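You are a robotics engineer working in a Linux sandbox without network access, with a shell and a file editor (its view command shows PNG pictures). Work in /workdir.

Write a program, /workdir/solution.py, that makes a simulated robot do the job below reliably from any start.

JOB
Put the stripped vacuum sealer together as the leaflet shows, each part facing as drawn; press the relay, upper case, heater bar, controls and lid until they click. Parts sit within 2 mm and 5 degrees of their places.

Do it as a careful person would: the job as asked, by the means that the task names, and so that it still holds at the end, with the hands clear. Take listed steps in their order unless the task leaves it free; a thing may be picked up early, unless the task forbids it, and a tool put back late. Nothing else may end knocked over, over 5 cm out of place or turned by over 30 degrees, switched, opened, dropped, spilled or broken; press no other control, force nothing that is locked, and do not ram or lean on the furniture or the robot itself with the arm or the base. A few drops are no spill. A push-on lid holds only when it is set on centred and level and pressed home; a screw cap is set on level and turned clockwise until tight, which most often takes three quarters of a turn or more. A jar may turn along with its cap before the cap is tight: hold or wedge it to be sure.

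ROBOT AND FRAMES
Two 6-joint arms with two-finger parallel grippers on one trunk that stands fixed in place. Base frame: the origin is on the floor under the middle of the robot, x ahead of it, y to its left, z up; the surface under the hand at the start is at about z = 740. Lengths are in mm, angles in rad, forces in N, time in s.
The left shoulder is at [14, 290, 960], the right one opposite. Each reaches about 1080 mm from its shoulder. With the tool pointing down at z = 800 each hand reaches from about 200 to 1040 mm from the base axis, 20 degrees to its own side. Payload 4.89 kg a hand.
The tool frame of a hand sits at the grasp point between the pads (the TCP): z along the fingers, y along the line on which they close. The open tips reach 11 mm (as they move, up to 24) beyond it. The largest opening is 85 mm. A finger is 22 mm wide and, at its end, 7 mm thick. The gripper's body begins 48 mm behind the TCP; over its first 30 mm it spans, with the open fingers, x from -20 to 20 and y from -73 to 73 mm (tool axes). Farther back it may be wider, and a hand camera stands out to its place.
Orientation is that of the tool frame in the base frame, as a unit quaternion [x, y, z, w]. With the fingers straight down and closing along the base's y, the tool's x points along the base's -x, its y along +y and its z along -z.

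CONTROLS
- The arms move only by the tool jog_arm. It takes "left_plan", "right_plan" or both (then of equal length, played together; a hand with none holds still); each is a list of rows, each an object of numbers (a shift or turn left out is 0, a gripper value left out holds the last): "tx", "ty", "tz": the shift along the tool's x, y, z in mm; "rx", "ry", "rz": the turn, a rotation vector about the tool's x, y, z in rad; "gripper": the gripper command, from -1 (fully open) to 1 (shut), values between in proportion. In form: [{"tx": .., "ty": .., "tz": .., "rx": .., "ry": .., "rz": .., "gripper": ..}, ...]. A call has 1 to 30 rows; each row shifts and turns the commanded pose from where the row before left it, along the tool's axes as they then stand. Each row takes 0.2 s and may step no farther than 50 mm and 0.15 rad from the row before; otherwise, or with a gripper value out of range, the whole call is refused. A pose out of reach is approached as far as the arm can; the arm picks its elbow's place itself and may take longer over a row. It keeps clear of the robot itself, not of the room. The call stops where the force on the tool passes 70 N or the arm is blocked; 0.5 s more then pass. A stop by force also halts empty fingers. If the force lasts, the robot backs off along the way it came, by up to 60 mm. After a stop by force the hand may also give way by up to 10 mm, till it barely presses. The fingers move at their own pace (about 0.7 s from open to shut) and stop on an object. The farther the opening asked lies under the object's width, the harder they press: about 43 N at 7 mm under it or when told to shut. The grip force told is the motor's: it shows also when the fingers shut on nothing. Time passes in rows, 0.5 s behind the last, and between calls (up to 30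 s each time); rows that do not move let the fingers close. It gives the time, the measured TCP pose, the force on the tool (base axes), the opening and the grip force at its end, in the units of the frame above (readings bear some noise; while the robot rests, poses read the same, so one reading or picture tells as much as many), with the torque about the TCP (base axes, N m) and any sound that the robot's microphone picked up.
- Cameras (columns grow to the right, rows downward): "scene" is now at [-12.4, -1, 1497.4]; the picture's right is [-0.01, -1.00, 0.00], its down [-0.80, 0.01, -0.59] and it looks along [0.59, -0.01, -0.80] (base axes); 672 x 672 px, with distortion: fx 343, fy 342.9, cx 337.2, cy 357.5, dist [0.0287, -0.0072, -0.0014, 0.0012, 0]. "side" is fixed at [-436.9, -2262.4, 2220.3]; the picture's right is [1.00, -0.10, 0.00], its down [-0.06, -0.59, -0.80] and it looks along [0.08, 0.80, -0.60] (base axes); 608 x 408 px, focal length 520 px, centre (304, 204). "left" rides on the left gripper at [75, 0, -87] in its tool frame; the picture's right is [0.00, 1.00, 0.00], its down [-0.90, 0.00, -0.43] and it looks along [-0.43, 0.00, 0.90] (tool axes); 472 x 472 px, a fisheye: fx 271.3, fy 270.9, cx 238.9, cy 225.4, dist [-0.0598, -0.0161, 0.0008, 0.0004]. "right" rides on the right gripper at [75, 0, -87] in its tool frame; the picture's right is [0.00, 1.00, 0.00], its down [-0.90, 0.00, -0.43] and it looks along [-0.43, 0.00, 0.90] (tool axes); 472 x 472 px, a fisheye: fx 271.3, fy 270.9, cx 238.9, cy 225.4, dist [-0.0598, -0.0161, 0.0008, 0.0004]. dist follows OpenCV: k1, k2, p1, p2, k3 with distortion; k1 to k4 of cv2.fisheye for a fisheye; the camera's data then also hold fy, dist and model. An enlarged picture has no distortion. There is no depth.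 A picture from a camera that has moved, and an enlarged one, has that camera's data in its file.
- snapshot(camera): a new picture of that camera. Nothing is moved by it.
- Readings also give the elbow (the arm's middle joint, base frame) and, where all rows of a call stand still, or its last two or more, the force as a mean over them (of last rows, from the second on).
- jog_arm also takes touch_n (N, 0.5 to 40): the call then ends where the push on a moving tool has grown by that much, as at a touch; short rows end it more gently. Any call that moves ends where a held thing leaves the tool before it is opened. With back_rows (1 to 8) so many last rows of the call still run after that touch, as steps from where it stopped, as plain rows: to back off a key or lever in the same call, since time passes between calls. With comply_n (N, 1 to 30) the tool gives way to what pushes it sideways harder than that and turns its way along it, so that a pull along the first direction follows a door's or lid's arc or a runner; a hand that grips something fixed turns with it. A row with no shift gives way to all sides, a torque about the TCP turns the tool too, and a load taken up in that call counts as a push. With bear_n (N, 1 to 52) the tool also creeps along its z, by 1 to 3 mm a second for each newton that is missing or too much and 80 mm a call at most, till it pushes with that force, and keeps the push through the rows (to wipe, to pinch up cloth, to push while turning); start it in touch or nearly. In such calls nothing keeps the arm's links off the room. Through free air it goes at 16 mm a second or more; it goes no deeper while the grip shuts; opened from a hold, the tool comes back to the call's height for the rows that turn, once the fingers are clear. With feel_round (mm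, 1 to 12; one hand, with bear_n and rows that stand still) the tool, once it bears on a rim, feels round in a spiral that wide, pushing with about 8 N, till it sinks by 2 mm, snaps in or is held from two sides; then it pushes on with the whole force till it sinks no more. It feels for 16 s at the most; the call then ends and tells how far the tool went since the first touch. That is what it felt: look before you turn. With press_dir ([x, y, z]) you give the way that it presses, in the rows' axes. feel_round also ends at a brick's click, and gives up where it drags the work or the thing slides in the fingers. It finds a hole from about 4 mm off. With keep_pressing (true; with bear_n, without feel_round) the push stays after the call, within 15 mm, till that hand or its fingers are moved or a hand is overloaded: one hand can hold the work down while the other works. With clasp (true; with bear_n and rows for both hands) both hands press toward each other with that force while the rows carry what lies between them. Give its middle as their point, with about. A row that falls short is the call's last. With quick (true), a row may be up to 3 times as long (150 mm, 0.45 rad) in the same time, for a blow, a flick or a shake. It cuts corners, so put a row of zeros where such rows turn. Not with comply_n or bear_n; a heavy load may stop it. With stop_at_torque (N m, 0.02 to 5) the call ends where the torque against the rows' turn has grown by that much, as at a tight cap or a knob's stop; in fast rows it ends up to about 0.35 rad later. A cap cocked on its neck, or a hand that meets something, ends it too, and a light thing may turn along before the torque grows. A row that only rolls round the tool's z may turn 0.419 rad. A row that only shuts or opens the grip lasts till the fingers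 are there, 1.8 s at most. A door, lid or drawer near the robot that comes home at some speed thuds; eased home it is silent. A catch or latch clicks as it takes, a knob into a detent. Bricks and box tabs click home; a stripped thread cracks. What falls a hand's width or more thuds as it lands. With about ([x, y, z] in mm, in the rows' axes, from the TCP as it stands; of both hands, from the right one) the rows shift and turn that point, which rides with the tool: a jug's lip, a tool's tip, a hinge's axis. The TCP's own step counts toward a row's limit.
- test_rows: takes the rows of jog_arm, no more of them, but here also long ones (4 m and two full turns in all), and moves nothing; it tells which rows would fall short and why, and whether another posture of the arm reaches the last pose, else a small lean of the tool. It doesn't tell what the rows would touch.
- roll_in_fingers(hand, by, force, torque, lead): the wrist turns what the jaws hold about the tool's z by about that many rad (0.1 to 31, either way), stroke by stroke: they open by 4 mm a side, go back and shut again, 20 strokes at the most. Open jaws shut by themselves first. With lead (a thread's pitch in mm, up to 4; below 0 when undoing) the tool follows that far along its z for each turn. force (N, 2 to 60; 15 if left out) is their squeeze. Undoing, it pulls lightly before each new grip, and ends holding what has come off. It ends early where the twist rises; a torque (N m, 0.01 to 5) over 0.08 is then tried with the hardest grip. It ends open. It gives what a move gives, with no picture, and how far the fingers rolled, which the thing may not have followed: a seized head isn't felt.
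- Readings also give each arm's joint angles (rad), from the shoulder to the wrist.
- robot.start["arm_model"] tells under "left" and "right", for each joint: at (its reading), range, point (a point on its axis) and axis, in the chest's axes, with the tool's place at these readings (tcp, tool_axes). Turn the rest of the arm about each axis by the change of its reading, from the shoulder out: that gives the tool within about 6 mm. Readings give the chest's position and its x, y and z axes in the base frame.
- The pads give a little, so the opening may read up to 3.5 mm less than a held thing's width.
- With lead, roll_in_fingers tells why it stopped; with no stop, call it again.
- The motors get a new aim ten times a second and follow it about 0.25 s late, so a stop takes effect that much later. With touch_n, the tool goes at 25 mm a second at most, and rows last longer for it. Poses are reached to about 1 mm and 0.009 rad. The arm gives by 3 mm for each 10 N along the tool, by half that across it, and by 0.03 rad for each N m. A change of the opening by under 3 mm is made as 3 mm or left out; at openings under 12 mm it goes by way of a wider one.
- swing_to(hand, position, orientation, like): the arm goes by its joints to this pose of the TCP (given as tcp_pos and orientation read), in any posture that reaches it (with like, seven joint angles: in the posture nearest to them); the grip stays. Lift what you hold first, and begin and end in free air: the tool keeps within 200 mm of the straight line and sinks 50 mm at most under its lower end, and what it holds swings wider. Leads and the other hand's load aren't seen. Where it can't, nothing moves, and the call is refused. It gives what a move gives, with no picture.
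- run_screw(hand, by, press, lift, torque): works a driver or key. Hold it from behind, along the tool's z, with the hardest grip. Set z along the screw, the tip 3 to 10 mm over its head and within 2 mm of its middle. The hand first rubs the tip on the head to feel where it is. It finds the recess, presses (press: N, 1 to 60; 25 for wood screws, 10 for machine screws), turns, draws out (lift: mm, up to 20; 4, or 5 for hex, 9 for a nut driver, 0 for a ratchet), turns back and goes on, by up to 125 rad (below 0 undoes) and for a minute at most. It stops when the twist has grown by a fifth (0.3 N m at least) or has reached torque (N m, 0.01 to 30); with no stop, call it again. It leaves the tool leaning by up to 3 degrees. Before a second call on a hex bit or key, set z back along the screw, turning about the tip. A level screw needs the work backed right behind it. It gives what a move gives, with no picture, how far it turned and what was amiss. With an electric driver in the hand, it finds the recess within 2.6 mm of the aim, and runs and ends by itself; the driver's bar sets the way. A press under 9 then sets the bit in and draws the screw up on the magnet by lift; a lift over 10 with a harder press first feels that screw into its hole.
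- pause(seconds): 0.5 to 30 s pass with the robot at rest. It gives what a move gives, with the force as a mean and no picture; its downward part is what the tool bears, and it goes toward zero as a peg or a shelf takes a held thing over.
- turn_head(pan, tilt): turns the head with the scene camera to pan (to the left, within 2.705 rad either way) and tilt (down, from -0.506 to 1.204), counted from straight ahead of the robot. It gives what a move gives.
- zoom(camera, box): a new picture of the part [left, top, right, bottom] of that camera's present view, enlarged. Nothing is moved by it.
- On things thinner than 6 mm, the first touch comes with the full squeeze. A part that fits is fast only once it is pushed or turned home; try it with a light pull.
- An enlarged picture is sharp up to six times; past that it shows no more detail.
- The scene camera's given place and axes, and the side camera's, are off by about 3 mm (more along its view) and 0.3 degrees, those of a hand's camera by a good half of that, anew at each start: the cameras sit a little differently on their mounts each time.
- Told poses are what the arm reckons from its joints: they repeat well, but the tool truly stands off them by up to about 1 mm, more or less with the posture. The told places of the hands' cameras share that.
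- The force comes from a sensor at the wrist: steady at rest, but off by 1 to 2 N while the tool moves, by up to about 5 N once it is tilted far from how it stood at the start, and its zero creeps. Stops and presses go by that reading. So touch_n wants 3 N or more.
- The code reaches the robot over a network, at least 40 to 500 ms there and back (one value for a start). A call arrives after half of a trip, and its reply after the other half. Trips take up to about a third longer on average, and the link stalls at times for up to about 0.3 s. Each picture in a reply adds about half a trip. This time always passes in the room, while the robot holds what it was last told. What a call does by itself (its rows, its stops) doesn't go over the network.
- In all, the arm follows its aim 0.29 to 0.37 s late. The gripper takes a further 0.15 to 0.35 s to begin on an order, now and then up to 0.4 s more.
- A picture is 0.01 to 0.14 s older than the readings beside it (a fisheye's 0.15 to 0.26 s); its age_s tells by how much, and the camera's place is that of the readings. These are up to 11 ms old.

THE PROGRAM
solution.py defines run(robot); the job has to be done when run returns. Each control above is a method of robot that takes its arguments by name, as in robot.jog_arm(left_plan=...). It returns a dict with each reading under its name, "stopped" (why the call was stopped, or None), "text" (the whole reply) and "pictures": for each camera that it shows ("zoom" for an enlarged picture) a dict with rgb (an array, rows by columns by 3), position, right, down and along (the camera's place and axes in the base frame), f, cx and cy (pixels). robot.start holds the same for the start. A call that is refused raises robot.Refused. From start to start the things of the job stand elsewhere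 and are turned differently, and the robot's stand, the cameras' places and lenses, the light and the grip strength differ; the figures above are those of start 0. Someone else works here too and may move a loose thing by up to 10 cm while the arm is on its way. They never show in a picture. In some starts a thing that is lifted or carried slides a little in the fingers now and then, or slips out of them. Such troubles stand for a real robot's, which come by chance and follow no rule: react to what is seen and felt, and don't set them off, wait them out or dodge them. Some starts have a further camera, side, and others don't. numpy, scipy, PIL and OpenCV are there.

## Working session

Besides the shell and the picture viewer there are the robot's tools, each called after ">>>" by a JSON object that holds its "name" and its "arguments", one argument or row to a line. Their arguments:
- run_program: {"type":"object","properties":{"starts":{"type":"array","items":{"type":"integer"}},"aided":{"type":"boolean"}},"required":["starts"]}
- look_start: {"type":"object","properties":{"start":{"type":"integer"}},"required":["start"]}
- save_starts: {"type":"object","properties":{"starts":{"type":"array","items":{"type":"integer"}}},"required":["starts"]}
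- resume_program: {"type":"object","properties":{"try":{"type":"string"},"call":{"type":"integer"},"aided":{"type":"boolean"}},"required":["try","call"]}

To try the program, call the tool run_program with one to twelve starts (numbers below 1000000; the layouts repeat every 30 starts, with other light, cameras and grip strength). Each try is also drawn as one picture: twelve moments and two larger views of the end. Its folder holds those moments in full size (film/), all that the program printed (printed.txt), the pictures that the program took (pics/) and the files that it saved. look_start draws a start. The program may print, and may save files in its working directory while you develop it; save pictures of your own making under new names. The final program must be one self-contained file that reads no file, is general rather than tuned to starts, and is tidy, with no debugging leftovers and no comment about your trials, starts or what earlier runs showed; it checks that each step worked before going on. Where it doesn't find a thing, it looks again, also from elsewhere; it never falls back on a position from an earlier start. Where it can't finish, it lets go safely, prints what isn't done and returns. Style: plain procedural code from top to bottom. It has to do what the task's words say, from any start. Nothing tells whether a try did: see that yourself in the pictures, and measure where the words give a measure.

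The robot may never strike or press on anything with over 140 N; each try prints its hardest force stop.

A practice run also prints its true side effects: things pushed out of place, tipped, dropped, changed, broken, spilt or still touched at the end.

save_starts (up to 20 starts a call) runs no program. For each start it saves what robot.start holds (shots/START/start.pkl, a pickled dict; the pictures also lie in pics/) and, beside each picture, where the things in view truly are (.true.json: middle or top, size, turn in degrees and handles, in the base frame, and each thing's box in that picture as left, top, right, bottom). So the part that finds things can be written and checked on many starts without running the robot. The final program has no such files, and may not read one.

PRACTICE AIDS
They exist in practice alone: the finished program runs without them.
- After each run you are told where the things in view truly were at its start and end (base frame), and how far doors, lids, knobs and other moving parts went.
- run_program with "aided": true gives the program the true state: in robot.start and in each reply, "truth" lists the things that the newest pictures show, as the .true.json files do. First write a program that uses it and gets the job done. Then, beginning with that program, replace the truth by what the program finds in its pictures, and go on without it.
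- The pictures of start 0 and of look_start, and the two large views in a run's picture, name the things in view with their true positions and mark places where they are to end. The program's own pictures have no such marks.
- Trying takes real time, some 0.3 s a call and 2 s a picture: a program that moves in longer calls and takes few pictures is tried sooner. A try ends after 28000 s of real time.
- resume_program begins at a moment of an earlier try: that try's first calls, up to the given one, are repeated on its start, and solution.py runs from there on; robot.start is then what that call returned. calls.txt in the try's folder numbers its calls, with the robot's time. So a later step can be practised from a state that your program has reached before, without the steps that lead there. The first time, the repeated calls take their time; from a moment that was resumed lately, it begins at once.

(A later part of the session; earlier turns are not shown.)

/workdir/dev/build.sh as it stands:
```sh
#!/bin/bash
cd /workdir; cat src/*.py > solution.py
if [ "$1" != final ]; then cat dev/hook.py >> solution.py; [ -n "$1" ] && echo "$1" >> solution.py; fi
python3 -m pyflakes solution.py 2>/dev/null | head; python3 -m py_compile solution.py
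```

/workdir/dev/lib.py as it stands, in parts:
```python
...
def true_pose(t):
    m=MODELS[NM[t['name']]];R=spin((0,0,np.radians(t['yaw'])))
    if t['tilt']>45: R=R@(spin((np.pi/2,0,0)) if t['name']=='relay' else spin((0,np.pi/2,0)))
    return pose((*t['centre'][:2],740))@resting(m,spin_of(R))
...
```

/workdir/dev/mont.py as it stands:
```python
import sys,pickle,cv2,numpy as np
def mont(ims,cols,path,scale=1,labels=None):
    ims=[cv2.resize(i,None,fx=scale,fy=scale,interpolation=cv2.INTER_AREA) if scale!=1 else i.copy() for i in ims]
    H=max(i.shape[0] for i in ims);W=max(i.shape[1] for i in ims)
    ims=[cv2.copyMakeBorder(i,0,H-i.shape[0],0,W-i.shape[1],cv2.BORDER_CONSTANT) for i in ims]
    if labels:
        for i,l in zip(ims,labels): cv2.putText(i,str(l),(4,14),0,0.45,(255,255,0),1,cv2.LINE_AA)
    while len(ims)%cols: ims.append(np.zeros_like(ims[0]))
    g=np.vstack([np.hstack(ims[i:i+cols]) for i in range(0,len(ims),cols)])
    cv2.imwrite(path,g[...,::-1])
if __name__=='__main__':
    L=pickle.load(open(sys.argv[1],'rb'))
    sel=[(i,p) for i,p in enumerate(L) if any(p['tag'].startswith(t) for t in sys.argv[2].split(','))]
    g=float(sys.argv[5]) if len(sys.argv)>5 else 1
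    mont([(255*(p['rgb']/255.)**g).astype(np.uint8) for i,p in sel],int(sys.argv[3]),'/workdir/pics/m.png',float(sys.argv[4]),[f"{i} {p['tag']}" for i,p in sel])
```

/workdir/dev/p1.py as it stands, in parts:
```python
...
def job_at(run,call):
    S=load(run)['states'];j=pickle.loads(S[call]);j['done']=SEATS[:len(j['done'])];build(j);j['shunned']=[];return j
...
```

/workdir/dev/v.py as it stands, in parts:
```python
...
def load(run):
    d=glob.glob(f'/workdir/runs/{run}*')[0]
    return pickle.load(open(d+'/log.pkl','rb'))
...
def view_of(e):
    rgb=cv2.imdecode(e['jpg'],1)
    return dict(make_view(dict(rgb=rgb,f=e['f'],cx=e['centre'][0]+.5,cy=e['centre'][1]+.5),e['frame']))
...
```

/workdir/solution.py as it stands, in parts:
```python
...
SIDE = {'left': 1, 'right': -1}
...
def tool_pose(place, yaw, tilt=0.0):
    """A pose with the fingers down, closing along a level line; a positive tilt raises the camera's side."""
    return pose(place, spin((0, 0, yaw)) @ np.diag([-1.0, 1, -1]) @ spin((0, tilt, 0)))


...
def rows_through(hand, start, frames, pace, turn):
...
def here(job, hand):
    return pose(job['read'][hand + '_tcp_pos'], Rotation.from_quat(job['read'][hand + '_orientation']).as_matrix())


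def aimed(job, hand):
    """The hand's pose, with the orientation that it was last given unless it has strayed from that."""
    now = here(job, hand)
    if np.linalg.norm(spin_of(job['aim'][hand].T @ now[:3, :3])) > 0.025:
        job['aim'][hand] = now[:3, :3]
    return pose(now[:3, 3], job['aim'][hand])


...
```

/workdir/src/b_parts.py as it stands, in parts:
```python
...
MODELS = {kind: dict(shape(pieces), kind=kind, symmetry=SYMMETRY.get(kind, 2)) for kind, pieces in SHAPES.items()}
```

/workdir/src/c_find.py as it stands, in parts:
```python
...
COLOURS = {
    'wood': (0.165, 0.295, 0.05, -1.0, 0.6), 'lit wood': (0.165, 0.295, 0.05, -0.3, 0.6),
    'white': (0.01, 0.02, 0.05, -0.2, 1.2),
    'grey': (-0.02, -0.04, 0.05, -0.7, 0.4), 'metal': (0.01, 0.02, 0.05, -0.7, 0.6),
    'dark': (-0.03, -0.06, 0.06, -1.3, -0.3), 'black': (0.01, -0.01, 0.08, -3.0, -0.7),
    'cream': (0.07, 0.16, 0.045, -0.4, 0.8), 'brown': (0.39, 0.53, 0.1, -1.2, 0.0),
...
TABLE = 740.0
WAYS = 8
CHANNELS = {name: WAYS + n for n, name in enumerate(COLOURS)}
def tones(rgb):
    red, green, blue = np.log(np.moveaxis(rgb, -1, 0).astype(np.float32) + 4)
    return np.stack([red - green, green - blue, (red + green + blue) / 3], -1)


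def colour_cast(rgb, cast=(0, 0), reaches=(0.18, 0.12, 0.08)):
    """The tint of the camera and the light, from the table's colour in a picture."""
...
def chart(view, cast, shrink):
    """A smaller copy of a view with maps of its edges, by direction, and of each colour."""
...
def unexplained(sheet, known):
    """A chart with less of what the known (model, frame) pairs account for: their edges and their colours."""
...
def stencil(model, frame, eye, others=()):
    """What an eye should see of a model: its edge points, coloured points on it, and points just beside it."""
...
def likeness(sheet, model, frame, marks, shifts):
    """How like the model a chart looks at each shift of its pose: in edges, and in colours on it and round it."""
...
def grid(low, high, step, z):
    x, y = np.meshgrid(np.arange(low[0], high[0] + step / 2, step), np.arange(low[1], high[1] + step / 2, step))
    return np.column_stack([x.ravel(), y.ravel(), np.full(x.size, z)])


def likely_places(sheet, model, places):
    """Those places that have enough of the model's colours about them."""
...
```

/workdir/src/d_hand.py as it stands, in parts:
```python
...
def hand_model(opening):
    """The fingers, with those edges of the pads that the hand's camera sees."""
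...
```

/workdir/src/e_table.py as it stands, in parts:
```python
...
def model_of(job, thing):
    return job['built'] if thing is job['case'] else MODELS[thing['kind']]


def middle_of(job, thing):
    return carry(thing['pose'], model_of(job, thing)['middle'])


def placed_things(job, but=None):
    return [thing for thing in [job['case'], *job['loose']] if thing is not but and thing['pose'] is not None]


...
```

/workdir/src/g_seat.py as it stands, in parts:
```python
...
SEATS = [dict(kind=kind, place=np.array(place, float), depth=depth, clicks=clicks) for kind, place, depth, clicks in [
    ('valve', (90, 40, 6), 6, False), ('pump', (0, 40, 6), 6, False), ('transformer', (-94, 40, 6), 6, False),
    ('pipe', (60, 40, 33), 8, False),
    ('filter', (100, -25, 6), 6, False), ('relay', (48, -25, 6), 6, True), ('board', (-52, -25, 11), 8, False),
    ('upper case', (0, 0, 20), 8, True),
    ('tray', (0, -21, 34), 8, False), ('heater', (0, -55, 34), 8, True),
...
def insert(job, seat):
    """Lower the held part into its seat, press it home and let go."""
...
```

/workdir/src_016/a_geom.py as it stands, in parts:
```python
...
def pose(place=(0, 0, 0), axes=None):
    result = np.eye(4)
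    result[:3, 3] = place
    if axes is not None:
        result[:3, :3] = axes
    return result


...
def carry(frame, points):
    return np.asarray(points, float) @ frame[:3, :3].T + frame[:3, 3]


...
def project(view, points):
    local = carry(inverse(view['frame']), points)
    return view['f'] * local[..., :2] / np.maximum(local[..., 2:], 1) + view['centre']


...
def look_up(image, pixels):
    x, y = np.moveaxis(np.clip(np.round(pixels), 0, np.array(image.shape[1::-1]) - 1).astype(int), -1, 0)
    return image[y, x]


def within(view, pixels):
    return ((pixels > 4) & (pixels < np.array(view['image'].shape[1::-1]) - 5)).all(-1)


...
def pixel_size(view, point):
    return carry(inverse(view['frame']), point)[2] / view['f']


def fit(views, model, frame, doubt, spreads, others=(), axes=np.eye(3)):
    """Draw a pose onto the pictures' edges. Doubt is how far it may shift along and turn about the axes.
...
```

```bash
cd /workdir; cat dev/a1.py dev/a2.py dev/p1.py; python3 - <<'EOF'
import sys; sys.path.insert(0,'dev')
from v import *
ims=[];labs=[]
for run,ids in (('021_start5',(50,58)),('021_start2',None),('021_start4',None),('021_start0',None)):
    V=load(run)['views']
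    if ids is None: ids=[e['first'] for e in V if 'first' in e and ('transformer' in e['tag'] or 'filter' in e['tag'])][:2]
    for i in ids: ims.append(cv2.resize(view_of(V[i])['rgb'],(360,360)));labs.append('%s %d'%(run[-6:],i))
mont([im[...,::-1].copy() for im in ims],4,'/workdir/pics/m.png',1,labs)
EOF
```

```text
# any-side locate on stored views
import lib
from p1 import *
G_=lib.__dict__
for d in sorted(glob.glob(f'/workdir/runs/{sys.argv[1]}*')):
    run=d.split('/')[-1];L=load(run);V=L['views'];out=[]
    for e in V:
        if not e['tag'].startswith('locate') or not e['fits'] or not V[e['id']-1]['tag'].startswith('locate') or V[e['id']-1]['fits']: continue
        nm,f0,ref,m,who=max(e['fits'],key=lambda f:f[3])
        if nm=='built' or (len(sys.argv)>2 and nm not in sys.argv[2].split(',')): continue
        call=max(c for c in L['states'] if c<=e['call']);j=job_at(run,call);j['refuted']=[]
        if not j['case_sighted']: j['case']['pose']=max(V[6]['fits'],key=lambda f:f[3])[2]
        vs=[view_of(V[e['id']-1]),view_of(e)]+([view_of(V[e['id']+1])] if is_long(MODELS[nm]) else [])
        G_['look']=lambda *a:vs.pop(0)
        G_['fingers']=lambda *a:(hand_model(e['width']),e['tool'])
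        G_['study']=lambda *a:list(vs)
        th=[t for t in j['loose'] if t['kind']==nm][0];th.update(pose=ref,strayed=True)
        for t in j['loose']:
            if t is not th and t['kind']==nm: t['pose']=None
        t0=time.time();keep={}
        _s=lib.__dict__.setdefault('_s0',sightings)
        def sg(*a):
            r=_s(*a);keep['r']=r;return r
        G_['sightings']=sg
        try:
            v=locate(j,e['hand'],th,45,True)
            same=np.abs(np.ptp(box_corners(MODELS[nm],th['pose'])-0,axis=0)-np.ptp(box_corners(MODELS[nm],ref),axis=0)).max()<1.5
            dot=th['pose'][:3,2]@ref[:3,2]
            r=keep['r'];alt=[x for x,f in r if f[:3,2]@r[0][1][:3,2]<.7]
            out.append('%s %s%.0f/%.0f%s'%(nm.split()[0],'' if dot>.9 else '!FLIP ' if ref[2,2]>.9 and th['pose'][2,2]<-.9 else '!side ' if same else '!WRONG ',100*r[0][0],100*max(alt+[0]),'(%.0fs)'%(time.time()-t0) if time.time()-t0>6 else ''))
        except Hitch as h: out.append('!!'+str(h))
    print(run,', '.join(out),flush=True)
# stray search on stored views, against the truth:  a2.py RUN ids
import lib
from p1 import *
def stray_test(run,i,L=None):
    L=L or load(run);V=L['views'];e=V[i];kind=e['tag'].split(':')[1]
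    call=max(c for c in L['states'] if c<=e['call']);j=job_at(run,call);j['refuted']=[]
    for x in V[:i]:
        if 'things' in x and x['done']==e['done']:
            ps=list(x['things'])
            for t in j['loose']:
                k=[n for n,(a,b) in enumerate(ps) if a==t['kind']]
                if k: t['pose']=ps.pop(k[0])[1]
        f=[f for f in x['fits'] if f[0]=='built' and f[4]=='locate']
        if f: j['case']['pose']=max(f,key=lambda f:f[3])[2]
    th=[t for t in j['loose'] if t['kind']==kind][0];model=MODELS[kind];v=view_of(e)
    tr=[t for x in V[max(i-3,0):i+1] if x['truth'] for t in x['truth'] if NM.get(t['name'])==kind and x['call']==e['call']]
    t0=time.time()
    if 'things' in e:
        ps=list(e['things'])
        for t in [j['case']]+j['loose']:
            k=[n for n,(a,b) in enumerate(ps) if a==t['kind']]
            if k and t is not th: t['pose']=ps.pop(k[0])[1]
        sheet=chart(v,j['cast']['scene'],2);pl=grid(NEAR,FAR-30,4,TABLE);j0=job_at(run,18);j0.pop('backdrop',0);v0=view_of(V[4]);map_clutter(j0,v0,chart(v0,j['cast']['scene'],2));sheet=dict(sheet,maps=sheet['maps']*np.pad(1-.6*j0['backdrop'].astype('f4'),1));r=stray_sightings(j,v,sheet,th,pl,4)
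    else:
        eye=v['frame'][:3,3];ray=v['frame'][:3,:3]@np.r_[(236-v['centre'])/v['f'],1];mid=eye+ray*(755-eye[2])/ray[2]
        step=np.clip(model['size'][:2].min()/8,1.6,4);reach=min(236*pixel_size(v,mid),150)
        sheet=chart(v,colour_cast(v['rgb'],j['cast'][e['hand']],(.12,.08)),step/1.6/pixel_size(v,mid))
        r=stray_sightings(j,v,sheet,th,grid(mid-reach,mid+reach,step,TABLE),step,[(hand_model(e['width']),e['tool']),(j['built'],j['case']['pose'])])
    def d(f):
        m=carry(f,model['middle'])
        return min([np.linalg.norm(m[:2]-t['centre'][:2]) for t in tr]+[999])
    print(run,i,e['tag'],[(t['centre'][2],t['tilt']) for t in tr],' '.join('%.0f(d%.0f z%.0f u%.1f)'%(100*x,d(f),carry(f,model['middle'])[2],f[2,2]) for x,f in r[:6]),'%.0fs'%(time.time()-t0),flush=True)
    return v,r,model
if __name__=='__main__':
    L=load(sys.argv[1]);ims=[]
    for i in sys.argv[2].split(','):
        v,r,model=stray_test(sys.argv[1],int(i),L)
from v import *
def job_at(run,call):
    S=load(run)['states'];j=pickle.loads(S[call]);j['done']=SEATS[:len(j['done'])];build(j);j['shunned']=[];return j
if __name__=='__main__':
  for run,hand,P,yaw,tilt in (('014_start0','right',(736,-427,812),51,-33),('014_start1','right',(687,-319,764),19.6,53.3),('014_start2','right',(478,-354,823),14.5,44.8),('014_start3','right',(478,-354,823),14.5,44.8)):
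    j=job_at(run,18);Tl=tool_pose(P,np.radians(yaw),np.radians(tilt))
    print(run,'crowd %.0f strain %.0f'%(crowding(j,carry(Tl,hand_points(38))),strain(j,hand,Tl)))
    o=[]
    for seat,th in zip(SEATS,list(j['loose'])):
        p=best_plan(j,th,seat,SIDE);o.append('%s %s%s%.0f'%(th['kind'],p['hand'][0],p['purpose'][0],p['cost']))
        j['loose']=j['loose'][1:]
    print('  ',', '.join(o))
```

View /workdir/pics/m.png

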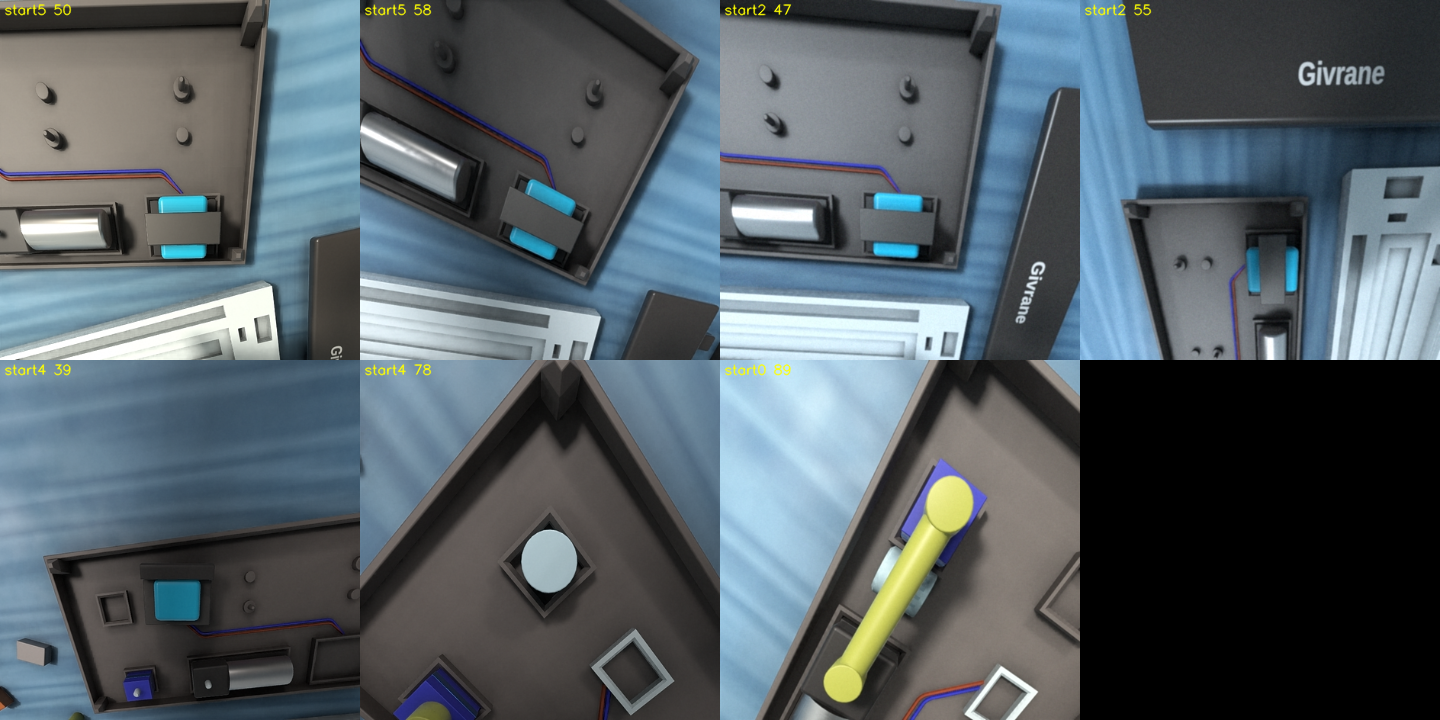

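```bash
cd /workdir/dev; cat lib.py | head -30; cat > /tmp/d.py <<'EOF'
import sys; sys.path.insert(0,'/workdir/dev')
from a2 import *
run='021_start5';L=load(run);V=L['views'];e=V[50];v=view_of(e)
j=job_at(run,160);j['case']['pose']=V[51]['case'];model=MODELS['transformer']
home=j['case']['pose']@pose(SEATS[2]['place'])
mid=carry(home,model['middle']);step=4
sheet=chart(v,colour_cast(v['rgb'],j['cast'][e['hand']],(.12,.08)),step/1.6/pixel_size(v,mid))
print(j['cast'][e['hand']],colour_cast(v['rgb'],j['cast'][e['hand']],(.12,.08)))
th=[t for t in j['loose'] if t['kind']=='transformer'][0]
known=[(model_of(j,o),o['pose']) for o in placed_things(j,th)]
oth=[(hand_model(e['width']),e['tool']),(j['built'],j['case']['pose'])]
eye=v['frame'][:3,3]
u=unexplained(sheet,known)
for s in (sheet,u):
    m=stencil(model,home,eye,oth);print(likeness(s,model,home,m,np.zeros((1,3))).ravel(),np.bincount(m['channels']),len(m['beside']))
print(fit([v],model,home,(1,1,1,.01,.01,.01),(.5,.3,.2),oth)[1])
pl=grid(mid-45,mid+45,step,TABLE);print(len(pl),len(likely_places(u,model,pl)),np.linalg.norm((likely_places(u,model,pl)-mid)[:,:2],axis=1).min())
ims=[cv2.cvtColor((255*x).astype('u1'),cv2.COLOR_GRAY2RGB) for s in (sheet,u) for x in (s['maps'][:8].max(0),s['maps'][CHANNELS['yellow']],s['maps'][CHANNELS['dark']],s['maps'][CHANNELS['black']],s['maps'][CHANNELS['wood']])]
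mont([cv2.resize(i,(280,280)) for i in ims],5,'/workdir/pics/m.png',1)
EOF
python3 /tmp/d.py
```

```text
import sys,pickle,json,time,glob,os
os.environ['OMP_NUM_THREADS']=os.environ['OPENBLAS_NUM_THREADS']='1'
sys.path.insert(0,'/workdir/dev')
for _f in sorted(glob.glob('/workdir/src/*.py')): exec(compile(open(_f).read(),_f,'exec'))
from mont import mont
np.set_printoptions(precision=2,suppress=True,linewidth=200)
NM={'lower case':'lower case','upper case':'upper case','transformer':'transformer','small pump':'pump','air valve':'valve','air filter':'filter','air pipe':'pipe','control board':'board','drip tray':'tray','oblong gasket':'gasket','relay':'relay','heater bar':'heater','lid catch':'catch','green key top':'green key','orange key top':'orange key'}
def true_pose(t):
    m=MODELS[NM[t['name']]];R=spin((0,0,np.radians(t['yaw'])))
    if t['tilt']>45: R=R@(spin((np.pi/2,0,0)) if t['name']=='relay' else spin((0,np.pi/2,0)))
    return pose((*t['centre'][:2],740))@resting(m,spin_of(R))
def draw(view,items,others=(),gam=0.7,s=1,im=None):
    if im is None:
        im=(255*(view['rgb']/255.)**gam).astype('u1')
        if s!=1: im=cv2.resize(im,None,fx=s,fy=s,interpolation=cv2.INTER_CUBIC)
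    for model,frame in items:
        seen,pts,px,n=edges_in(view,model,frame,others)
        if len(px):
            o,m=match(view,px,n,1.5)
            for p,k in zip(px,m):
                cv2.circle(im,tuple(int(round(x)) for x in ((p+.5)*s-.5)*16),14,(0,255,0) if k>.4 else (255,0,0),-1,cv2.LINE_AA,4)
    return im
[-0.06 -0.01] [-0.06 -0.02]
[0.83 0.26] [ 0  0  0  0  0  0  0  0  0  0  0  0  0 45  5  0  0  0  0  0 20] 30
[0.22 0.24] [ 0  0  0  0  0  0  0  0  0  0  0  0  0 45  5  0  0  0  0  0 20] 30
0.5990327365335683
529 510 1.4142135623730951
```

View /workdir/pics/m.png

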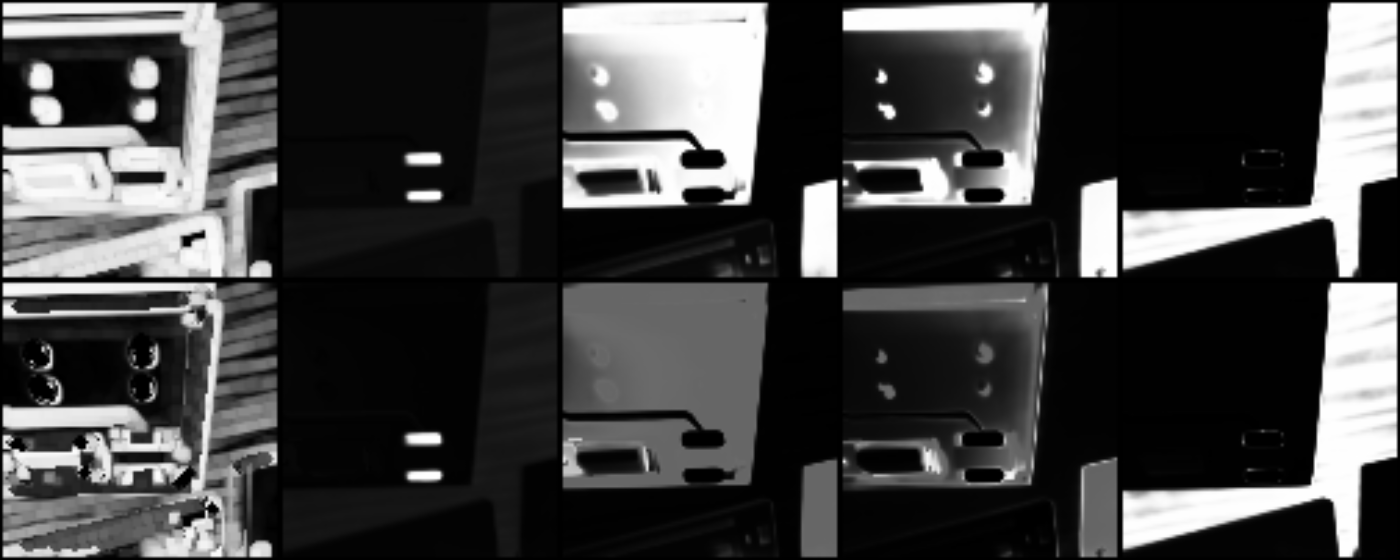

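```bash
cd /workdir; awk '/^== upper/,/^== tray/' runs/021_start0/log.txt | grep -v 'best v' | cut -c1-200 | head -32; python3 dev/v.py 021_start0 | tr ' ' '\n' | grep upper | tr '\n' ' '; python3 dev/v.py 021_start0 136r,141r,142r 3 0.9
```

```text
== upper case (call 507, 905 s real)
  plan 2.9 right 51 65 seat
   #508 t1241 r n16  -> [839.6 -40.8 896.1] y91.5 t-0.1 F[0.6, -0.6, -0.8] w70.7/0 
     sightings v136 ['0.14', '0.13', '0.12', '0.11', '0.10', '0.10']
 HITCH the upper case is not where it was seen
   #510 t1245 r n1  -> [839.6 -40.8 896.2] y91.5 t-0.1 F[1.2, -0.6, -0.8] w70.7/0 
   #511 t1249 l n13  -> [ 471.7  330.1 1219.9] y0.3 t0.1 F[1.2, -0.9, -0.9] w70.1/0 
   #512 t1254 r n21  -> [ 471.5 -332.9 1218.5] y0.5 t-0.2 F[0.6, -0.6, -1.4] w70.7/0 
     sightings v137 ['0.62', '0.39', '0.27', '0.26', '0.25', '0.22'] [798.6 -42.7 740.0 | 0.0 -0.0 -88.6] [([796.0, -44.0, 766.0], -89.0, 0)]
 survey ('high',) lower case 0.45 [542. -48.]; upper case 0.62 [799. -43.]; tray 0.79 [642. 442.]; heater 0.73 [630. 317.]; gasket 0.58 [779. 250.]; knob 0.51 [ 636. -230.]; catch 0.61 [ 668. -286.]; 
   #521 t1283 l n13  -> [ 418.3  659.1 1029.6] y0.3 t0.1 F[1.7, -0.6, -0.8] w70.1/0 
   #522 t1287 r n17  -> [541.  -47.5 935.9] y96.7 t-0.2 F[0.0, -0.2, -1.2] w70.7/0 
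     sightings v138 ['0.35', '0.29', '0.16', '0.15', '0.15']
  located lower case [542.1 -49.4 740.0 | 0.0 0.0 -172.8] [542.12 -49.42 765.  ]
  plan 38.9 right 51 65 seat
   #526 t1300 r n11  -> [839.3 -41.4 895.9] y91.9 t-0.2 F[-0.2, 0.1, -0.9] w70.7/0 
     sightings v141 ['0.16', '0.12', '0.12', '0.12', '0.11', '0.10'] [796.8 -79.3 740.0 | 0.0 0.0 -88.9] [([796.0, -44.0, 766.0], -89.0, 0)]
 HITCH the upper case lies elsewhere
   #528 t1313 r n1  -> [839.3 -41.4 895.9] y91.9 t-0.2 F[-0.2, 0.0, -0.8] w70.7/0 
  plan 48.6 left 51 65 fetch
   #529 t1319 r n23  -> [ 422.7 -662.6 1028. ] y0.5 t-0.0 F[0.7, 0.7, -0.8] w70.7/0 
   #530 t1325 l n25  -> [840.8 -68.7 893.9] y-88.3 t-23.1 F[1.9, 0.1, 0.2] w70.1/0 
   #531 t1326 l n3  -> [836.8 -70.8 893. ] y-88.3 t-23.1 F[1.6, 0.3, 0.4] w70.1/0 
     sightings v142 ['0.54', '0.40', '0.27', '0.22', '0.22', '0.19'] [796.7 -44.5 740.0 | 0.0 0.0 -88.9] [([796.0, -44.0, 766.0], -89.0, 0)]
 HITCH the upper case lies elsewhere
   #533 t1338 l n1  -> [836.8 -70.8 893. ] y-88.3 t-23.1 F[1.2, -0.2, 0.4] w70.1/0 
  plan 54.6 left 51 65 fetch
   #534 t1342 l n29  -> [835.5 -50.9 892.8] y5.8 t0.7 F[0.3, -0.9, -0.4] w70.1/0 left hand out of reach, approached as far as the arm can: row 15 (row 15: joint 3 at its end (1 is at the shoulder); sh
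   #535 t1343 l n14  -> [833.3 -48.9 892.5] y9.6 t1.4 F[1.2, -0.7, -0.5] w70.1/0 left hand out of reach, approached as far as the arm can: row 1 (row 1: joint 3 at its end (1 is at the shoulder); shor
 HITCH the left hand did not reach its aim
   #536 t1344 l n1  -> [833.3 -48.9 892.4] y9.6 t1.4 F[1.8, -0.6, -0.5] w70.1/0 
  plan 55.0 right 51 65 fetch
136:locate:upper 137:survey:upper 138:locate:upper 139:locate:upper 140:locate:upper 141:locate:upper 142:locate:upper 
```

View /workdir/pics/m.png

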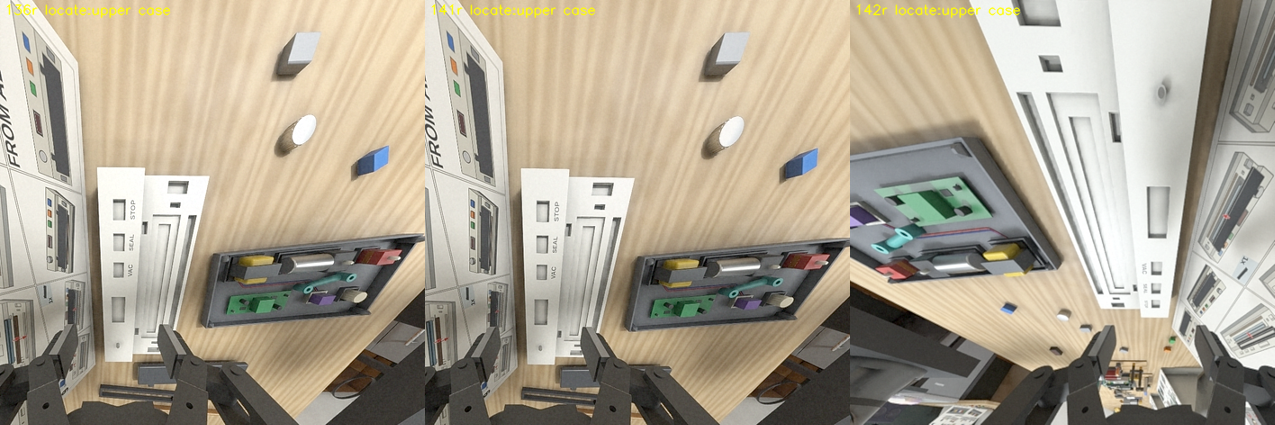

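```bash
cd /workdir/dev; cat > /tmp/d.py <<'EOF'
import sys; sys.path.insert(0,'/workdir/dev')
from a2 import *
# colour match of every located part, raw, across runs
import collections
res=collections.defaultdict(list)
for d in sorted(glob.glob('/workdir/runs/02[01]*'))+sorted(glob.glob('/workdir/runs/016*')):
    run=d.split('/')[-1];L=load(run);V=L['views'];j=job_at(run,18)
    for e in V:
        if e['tag']=='locate:upper case' and run=='021_start0' and e['id']==136: nm,ref='upper case',true_pose([t for t in e['truth'] if t['name']=='upper case'][0]);w=e
        elif not e['tag'].startswith('locate') or not e['fits'] or not V[e['id']-1]['tag'].startswith('locate') or V[e['id']-1]['fits']: continue
        else: nm,f0,ref,m,who=max(e['fits'],key=lambda f:f[3]);w=V[e['id']-1]
        if nm=='built': continue
        v=view_of(w);model=MODELS[nm];cast=colour_cast(v['rgb'],j['cast'][w['hand']],(.12,.08))
        m=stencil(model,ref,v['frame'][:3,3],[(hand_model(e['width']),e['tool'])])
        if not len(m['on']): continue
        px=project(v,carry(ref,m['on']));ok=within(v,px);rgb=look_up(cv2.blur(v['rgb'],(3,3)),px)
        sheet=chart(v,cast,2);sc=sheet['maps'][m['channels'],(px[:,1]/2+1.5).astype(int).clip(0,230),(px[:,0]/2+1.5).astype(int).clip(0,230)]
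        for ch in np.unique(m['channels']):
            k=ok&(m['channels']==ch)
            if k.sum()<8: continue
            name=list(COLOURS)[ch-WAYS];t=np.median(tones(rgb[k]),0)
            res[(nm,name)].append((sc[k].mean(),*(t[:2]-cast-COLOURS[name][:2]),*cast,np.median(rgb[k].max(1))))
for k,r in res.items():
    r=np.array(r);o=np.argsort(r[:,0]);print(k,len(r),'score med %.2f'%np.median(r[:,0]),'off',np.median(r[:,1:3],0),r[:,1:3].std(0),'worst',*[r[i] for i in o[:2]])
EOF
python3 /tmp/d.py | sed -E 's/ +/ /g'
```

```text
('valve', 'red') 23 score med 0.98 off [ 0. -0.03] [0.08 0.03] worst [ 0.95 0.03 0. 0.06 0.07 154. ] [ 0.96 0.13 0.06 0.07 0.07 102. ]
('pump', 'metal') 24 score med 0.58 off [0.02 0.06] [0.01 0.02] worst [ 0.42 0.03 0.09 0. -0.03 112.5 ] [ 0.42 0.03 0.1 0. -0.03 109. ]
('pump', 'black') 24 score med 0.85 off [-0.01 0.02] [0.01 0.02] worst [ 0.76 -0. 0.01 0.06 0.07 84. ] [ 0.77 -0. 0.06 0. -0.03 92. ]
('transformer', 'dark') 20 score med 0.80 off [0.01 0.07] [0.01 0.01] worst [ 0.45 0.03 0.11 -0.02 -0.03 55. ] [ 0.45 0.04 0.1 -0.01 -0.04 53. ]
('transformer', 'yellow') 20 score med 0.87 off [-0.02 -0.12] [0.01 0.09] worst [ 0.77 -0.02 -0.33 -0.02 -0.05 157. ] [ 0.83 -0.02 -0.22 -0.05 -0. 173. ]
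('pipe', 'teal') 25 score med 0.93 off [0. 0.03] [0.02 0.02] worst [ 0.81 0.04 0.09 -0.02 -0.05 124. ] [ 0.86 0.02 0.02 0.05 0.06 167.5 ]
('filter', 'cream') 33 score med 0.96 off [-0.03 0.02] [0.03 0.03] worst [ 0.16 -0.11 -0.09 0.04 0.06 255. ] [ 0.25 -0.12 -0.05 0.05 0.07 255. ]
('relay', 'purple') 46 score med 0.99 off [-0.02 0.01] [0.02 0.04] worst [ 0.95 0.01 -0.06 -0.03 -0.02 59. ] [ 0.96 -0.01 0.02 0.04 0.05 181. ]
('board', 'green') 21 score med 0.84 off [ 0.15 -0.1 ] [0.07 0.03] worst [ 0.73 0.29 -0.15 0.04 0.04 154. ] [ 0.74 0.27 -0.14 0.04 0.04 151. ]
('upper case', 'white') 15 score med 0.95 off [0. 0.02] [0.01 0.04] worst [ 0.54 0.02 0.09 -0.02 -0.05 197.5 ] [ 0.59 0.02 0.09 -0.03 -0.07 155. ]
('tray', 'sky') 12 score med 0.87 off [-0.04 -0.03] [0.02 0.02] worst [ 0.82 -0.05 -0.04 -0.01 0.05 100. ] [ 0.83 -0.05 -0.03 -0.02 0.05 106.5 ]
('heater', 'brown') 42 score med 0.79 off [-0.03 -0.1 ] [0.03 0.04] worst [ 0.26 -0.15 -0.26 0.05 0.05 192.5 ] [ 0.48 -0.07 -0.18 0.05 0.07 167.5 ]
('gasket', 'black') 10 score med 0.88 off [0. 0.01] [0.01 0.01] worst [ 0.81 0.02 0.03 -0.02 0.03 45. ] [ 0.84 -0. 0. -0.05 -0.03 51. ]
('knob', 'metal') 12 score med 0.93 off [-0.02 -0.02] [0.01 0.02] worst [ 0.87 -0.03 -0.03 -0.04 0.02 143.5 ] [ 0.88 -0.03 -0.04 -0.04 0.03 145. ]
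('catch', 'grey') 58 score med 0.95 off [-0. 0.03] [0.01 0.01] worst [ 0.79 0.02 0.06 -0.03 -0.08 129.5 ] [ 0.87 0.01 0.06 -0.02 -0.06 116. ]
('blue key', 'blue') 11 score med 0.89 off [0.12 0.13] [0.07 0.04] worst [ 0.8 0.21 0.18 0.01 -0.01 155.5 ] [ 0.88 0.14 0.18 -0.04 -0.02 187. ]
('orange key', 'orange') 17 score med 0.94 off [-0.03 -0.13] [0.02 0.08] worst [ 0.88 -0.06 -0.19 -0.03 0.01 168.5 ] [ 0.89 -0.06 -0.19 -0.03 0.01 160. ]
('green key', 'green') 13 score med 0.97 off [-0.04 0.04] [0.1 0.04] worst [ 0.95 0.21 -0.05 -0.05 -0.04 169. ] [ 0.96 0.17 -0.03 -0.05 -0.04 168. ]
('display', 'black') 10 score med 0.74 off [0.01 0.03] [0.01 0.02] worst [ 0.55 0.01 0.02 -0.04 0.02 46.5 ] [ 0.67 0.03 0.06 0. -0. 24.5 ]
('display', 'wine') 10 score med 0.30 off [0.51 0.1 ] [0.14 0.01] worst [ 0.17 0.58 0.09 -0.04 0.02 41. ] [ 0.22 0.72 0.09 0. -0. 33. ]
('lid', 'dark') 9 score med 0.84 off [-0.01 0. ] [0.01 0.01] worst [ 0.81 -0. 0. -0.05 -0. 64. ] [ 0.82 -0.01 0. -0.02 0.04 55. ]
('valve', 'orange') 3 score med 0.70 off [-0.04 -0.24] [0.01 0.01] worst [ 0.61 -0.03 -0.24 0.06 0.07 127. ] [ 0.7 -0.07 -0.25 0.02 0.01 154. ]
('transformer', 'black') 1 score med 0.90 off [-0.02 0. ] [0. 0.] worst [ 0.9 -0.02 0. -0.01 -0.04 68. ]
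```

```bash
cd /workdir/dev; cat > /tmp/d.py <<'EOF'
import sys; sys.path.insert(0,'/workdir/dev')
from a2 import *
run='021_start0';L=load(run);V=L['views'];e=V[136];v=view_of(e)
j=job_at(run,507);model=MODELS['upper case'];th=[t for t in j['loose'] if t['kind']=='upper case'][0]
ref=true_pose([t for t in e['truth'] if t['name']=='upper case'][0]);mid=middle_of(j,th);print(mid,pixel_size(v,mid),v['grain'],v['f'])
cast=colour_cast(v['rgb'],j['cast'][e['hand']],(.12,.08));print(cast,j['cast'])
sheet=chart(v,cast,2.5/pixel_size(v,mid));oth=[(hand_model(e['width']),e['tool']),(j['built'],j['case']['pose'])]
eye=v['frame'][:3,3];ref,m=fit([v],model,ref,(3,3,1e-3,1e-4,1e-4,.02),(1.5,1,.5,.3,.2),oth);print(m)
print(likeness(sheet,model,ref,stencil(model,ref,eye,oth),np.zeros((1,3))).ravel())
pl=grid(mid-45,mid+45,4,TABLE);lp=likely_places(sheet,model,pl);print(len(pl),len(lp),np.linalg.norm((lp-carry(ref,model['middle']))[:,:2],axis=1).min())
ims=[cv2.cvtColor((255*x).astype('u1'),cv2.COLOR_GRAY2RGB) for s in (sheet,) for x in (s['maps'][:8].max(0),s['maps'][CHANNELS['white']],s['maps'][CHANNELS['wood']])]
mont([cv2.resize(i,(330,330)) for i in ims],5,'/workdir/pics/m.png',1)
EOF
python3 /tmp/d.py
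```

```text
[798.56 -42.75 766.  ] 1.4351379651002383 2.5738377034664155 159.0
[-0.02 -0.05] {'left': array([-0.03, -0.02]), 'right': array([-0.01, -0.02]), 'scene': array([-0.,  0.])}
0.809924206060339
[0.81 0.49]
529 168 18.208558182249913
```

```bash
cd /workdir; grep -B3 'did not reach' runs/021_start4/log.txt | grep -v 'best v' | cut -c1-420 | head -14; sed -n '/^   #535/,$p' runs/021_start0/log.txt | cut -c1-330 | sed -n '5,14p'
```

```text
  held [1.9 0.0 23.4 | -144.5 -0.1 90.0] vs plan [0.5 0.0 -0.1 | 0.1 -0.0 -0.0]
   #241 t586 r n28  -> [ 357.7 -395.   800.5] y-49.3 t-13.0 F[-1.8, 1.5, -0.3] w72.8/35 right hand out of reach, approached as far as the arm can: row 20 (row 20: the arm would meet the robot's body; short by 4.0 mm and 0.122 rad)
   #242 t588 r n8  -> [ 357.8 -395.1  800.6] y-49.8 t-13.3 F[-1.2, 1.2, 0.1] w72.8/35 right hand out of reach, approached as far as the arm can: row 1 (row 1: the arm would meet the robot's body; short by 4.0 mm and 0.122 rad)
 HITCH the right hand did not reach its aim
   #243 t589 r n2  -> [ 357.3 -395.5  890. ] y-49.8 t-13.3 F[-1.9, 1.8, 0.1] w72.8/35 
   #244 t592 r n25  -> [ 355.7 -349.6  871.8] y-16.4 t-18.3 F[-1.4, 0.3, 0.7] w72.8/35 right hand out of reach, approached as far as the arm can: row 6 (row 6: the arm would meet the robot's body; short by 4.0 mm and 0.052 rad)
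   #245 t593 r n18  -> [ 355.8 -349.7  871.8] y-16.5 t-18.2 F[-1.4, 0.1, 1.0] w72.8/34 right hand out of reach, approached as far as the arm can: row 1 (row 1: the arm would meet the robot's body; short by 11.0 mm and 0.122 rad)
 HITCH the right hand did not reach its aim
   #246 t594 r n1  -> [ 355.7 -349.9  890.2] y-16.5 t-18.2 F[-1.3, 0.3, 0.0] w72.8/35 
   #247 t597 r n17  -> [ 348.5 -283.   874.7] y-0.0 t-21.3 F[-2.1, 0.2, 0.0] w72.8/35 right hand out of reach, approached as far as the arm can: row 4 (row 4: the arm would meet the robot's body; short by 18.0 mm and 0.07 rad)
   #248 t598 r n13  -> [ 348.5 -282.9  874.8] y-0.0 t-21.3 F[-1.7, 0.5, 0.1] w72.8/36 right hand out of reach, approached as far as the arm can: row 1 (row 1: the arm would meet the robot's body; short by 28.0 mm and 0.122 rad)
 HITCH the right hand did not reach its aim
   #537 t1345 l n24  -> [832.2 -48.  901.8] y9.6 t1.4 F[1.4, -0.3, -0.8] w70.1/0 left hand out of reach, approached as far as the arm can: row 1 (row 1: joint 3 at its end (1 is at the shoulder); short by 21.0 mm and 0.017 rad)
   #538 t1350 r n21  -> [ 771.3 -114.5  929.1] y-70.5 t1.7 F[-53.8, -22.4, -0.3] w70.7/0 right hand out of reach, approached as far as the arm can: row 17 (row 17: the arm would meet the other arm; short by 42.0 mm and 0.087 rad)
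   #539 t1351 r n5  -> [ 770.6 -113.3  931.5] y-70.1 t1.1 F[-54.1, -22.3, 0.6] w70.7/0 right hand out of reach, approached as far as the arm can: row 1 (row 1: the arm would meet the other arm; short by 34.0 mm and 0.14 rad)
 HITCH the right hand did not reach its aim
   #540 t1352 r n1  -> [ 770.6 -113.3  931.5] y-70.1 t1.1 F[-53.7, -22.6, 0.8] w70.7/0 
  plan 68.9 left 51 65 fetch
Traceback (most recent call last):
  File "solution.py", line 1844, in run
    _run(_Rob(robot))
    ~~~~^^^^^^^^^^^^^
```

```bash
cd /workdir; bash dev/build.sh final; cat >> solution.py <<'EOF'
def run(robot):
    job = dict(robot=robot, read=dict(robot.start)); job['aim'] = {hand: here(job, hand)[:3, :3] for hand in SIDE}
    import time
    for hand, frames in (('right', [tool_pose((600, -300, 850), 0.5)]), ('right', [tool_pose((357, -395, 900), -0.86), tool_pose((357, -395, 800), -0.86, -0.9)]),
                         ('left', [tool_pose((835, -50, 893), -1.5, -0.4), tool_pose((835, -50, 893), 1.5)])):
        rows = rows_through(hand, aimed(job, hand), frames, 150, 0.45); t = time.time()
        r = robot.test_rows(**{hand + '_plan': rows}); print(len(rows), round(time.time() - t, 2), {k: v for k, v in r.items() if not k.startswith(('left', 'right', 'chest', 'head'))})
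EOF
```

```text
(no output)
```

>>> {"name": "resume_program", "arguments": {
  "try": "021_start5",
  "call": 1
}}

```text
start 5: the program ran to its end; ended at 1 s after 3 calls; force stops 0; side effects: none; picture: runs/022_start5/film.png
truly, at the start (base frame, mm): lower case middle [502.0, 40.0, 754.0], turned -100.0 degrees; transformer middle [671.0, -146.0, 759.0], turned -3.0 degrees; small pump middle [407.0, -345.0, 757.0], turned -132.0 degrees; air valve middle [591.0, -276.0, 757.0], turned 153.0 degrees; air filter middle [381.0, -160.0, 750.0], turned 53.0 degrees; air pipe middle [615.0, -351.0, 748.0], turned 166.0 degrees; control board middle [749.0, -167.0, 748.0], turned -101.0 degrees; drip tray middle [481.0, 401.0, 747.0], turned 166.0 degrees; oblong gasket middle [585.0, 324.0, 746.0], turned 2.0 degrees; relay middle [377.0, -116.0, 747.0], turned 157.0 degrees; upper case middle [687.0, 49.0, 766.0], turned -86.0 degrees; heater bar middle [563.0, 483.0, 746.0], turned -4.0 degrees; lid catch middle [392.0, -424.0, 746.0], turned -30.0 degrees; lid catch middle [489.0, -199.0, 746.0], turned -133.0 degrees; green key top middle [738.0, -299.0, 747.0], turned -170.0 degrees; orange key top middle [648.0, -274.0, 747.0], turned 141.0 degrees
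truly, at the end (base frame, mm): lower case middle [502.0, 40.0, 754.0], turned -100.0 degrees; transformer middle [671.0, -146.0, 759.0], turned -3.0 degrees; small pump middle [407.0, -345.0, 757.0], turned -132.0 degrees; air valve middle [591.0, -276.0, 757.0], turned 153.0 degrees; air filter middle [381.0, -160.0, 750.0], turned 53.0 degrees; air pipe middle [615.0, -351.0, 748.0], turned 166.0 degrees; control board middle [749.0, -167.0, 748.0], turned -101.0 degrees; drip tray middle [481.0, 401.0, 747.0], turned 166.0 degrees; oblong gasket middle [585.0, 324.0, 746.0], turned 2.0 degrees; relay middle [377.0, -116.0, 747.0], turned 157.0 degrees; upper case middle [687.0, 49.0, 766.0], turned -86.0 degrees; heater bar middle [563.0, 483.0, 746.0], turned -4.0 degrees; lid catch middle [392.0, -424.0, 746.0], turned -30.0 degrees; lid catch middle [489.0, -199.0, 746.0], turned -133.0 degrees; green key top middle [738.0, -299.0, 747.0], turned -170.0 degrees; orange key top middle [648.0, -274.0, 747.0], turned 141.0 degrees
2 0.07 {'stopped': None, 'text': 'every row is in reach', 'every row is in reach': '', 'pictures': {}}
5 0.11 {'stopped': None, 'text': "right hand would fall short: row 4, 5 (row 4: the arm would meet the robot's body; short by 22.0 mm and 0.209 rad; no clear posture reaches the last pose from here; it does with the tool turned by [-0.105, 0.122, -0.209] rad about the base axes)", 'pictures': {}}
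11 0.11 {'stopped': None, 'text': 'every row is in reach', 'every row is in reach': '', 'pictures': {}}
```

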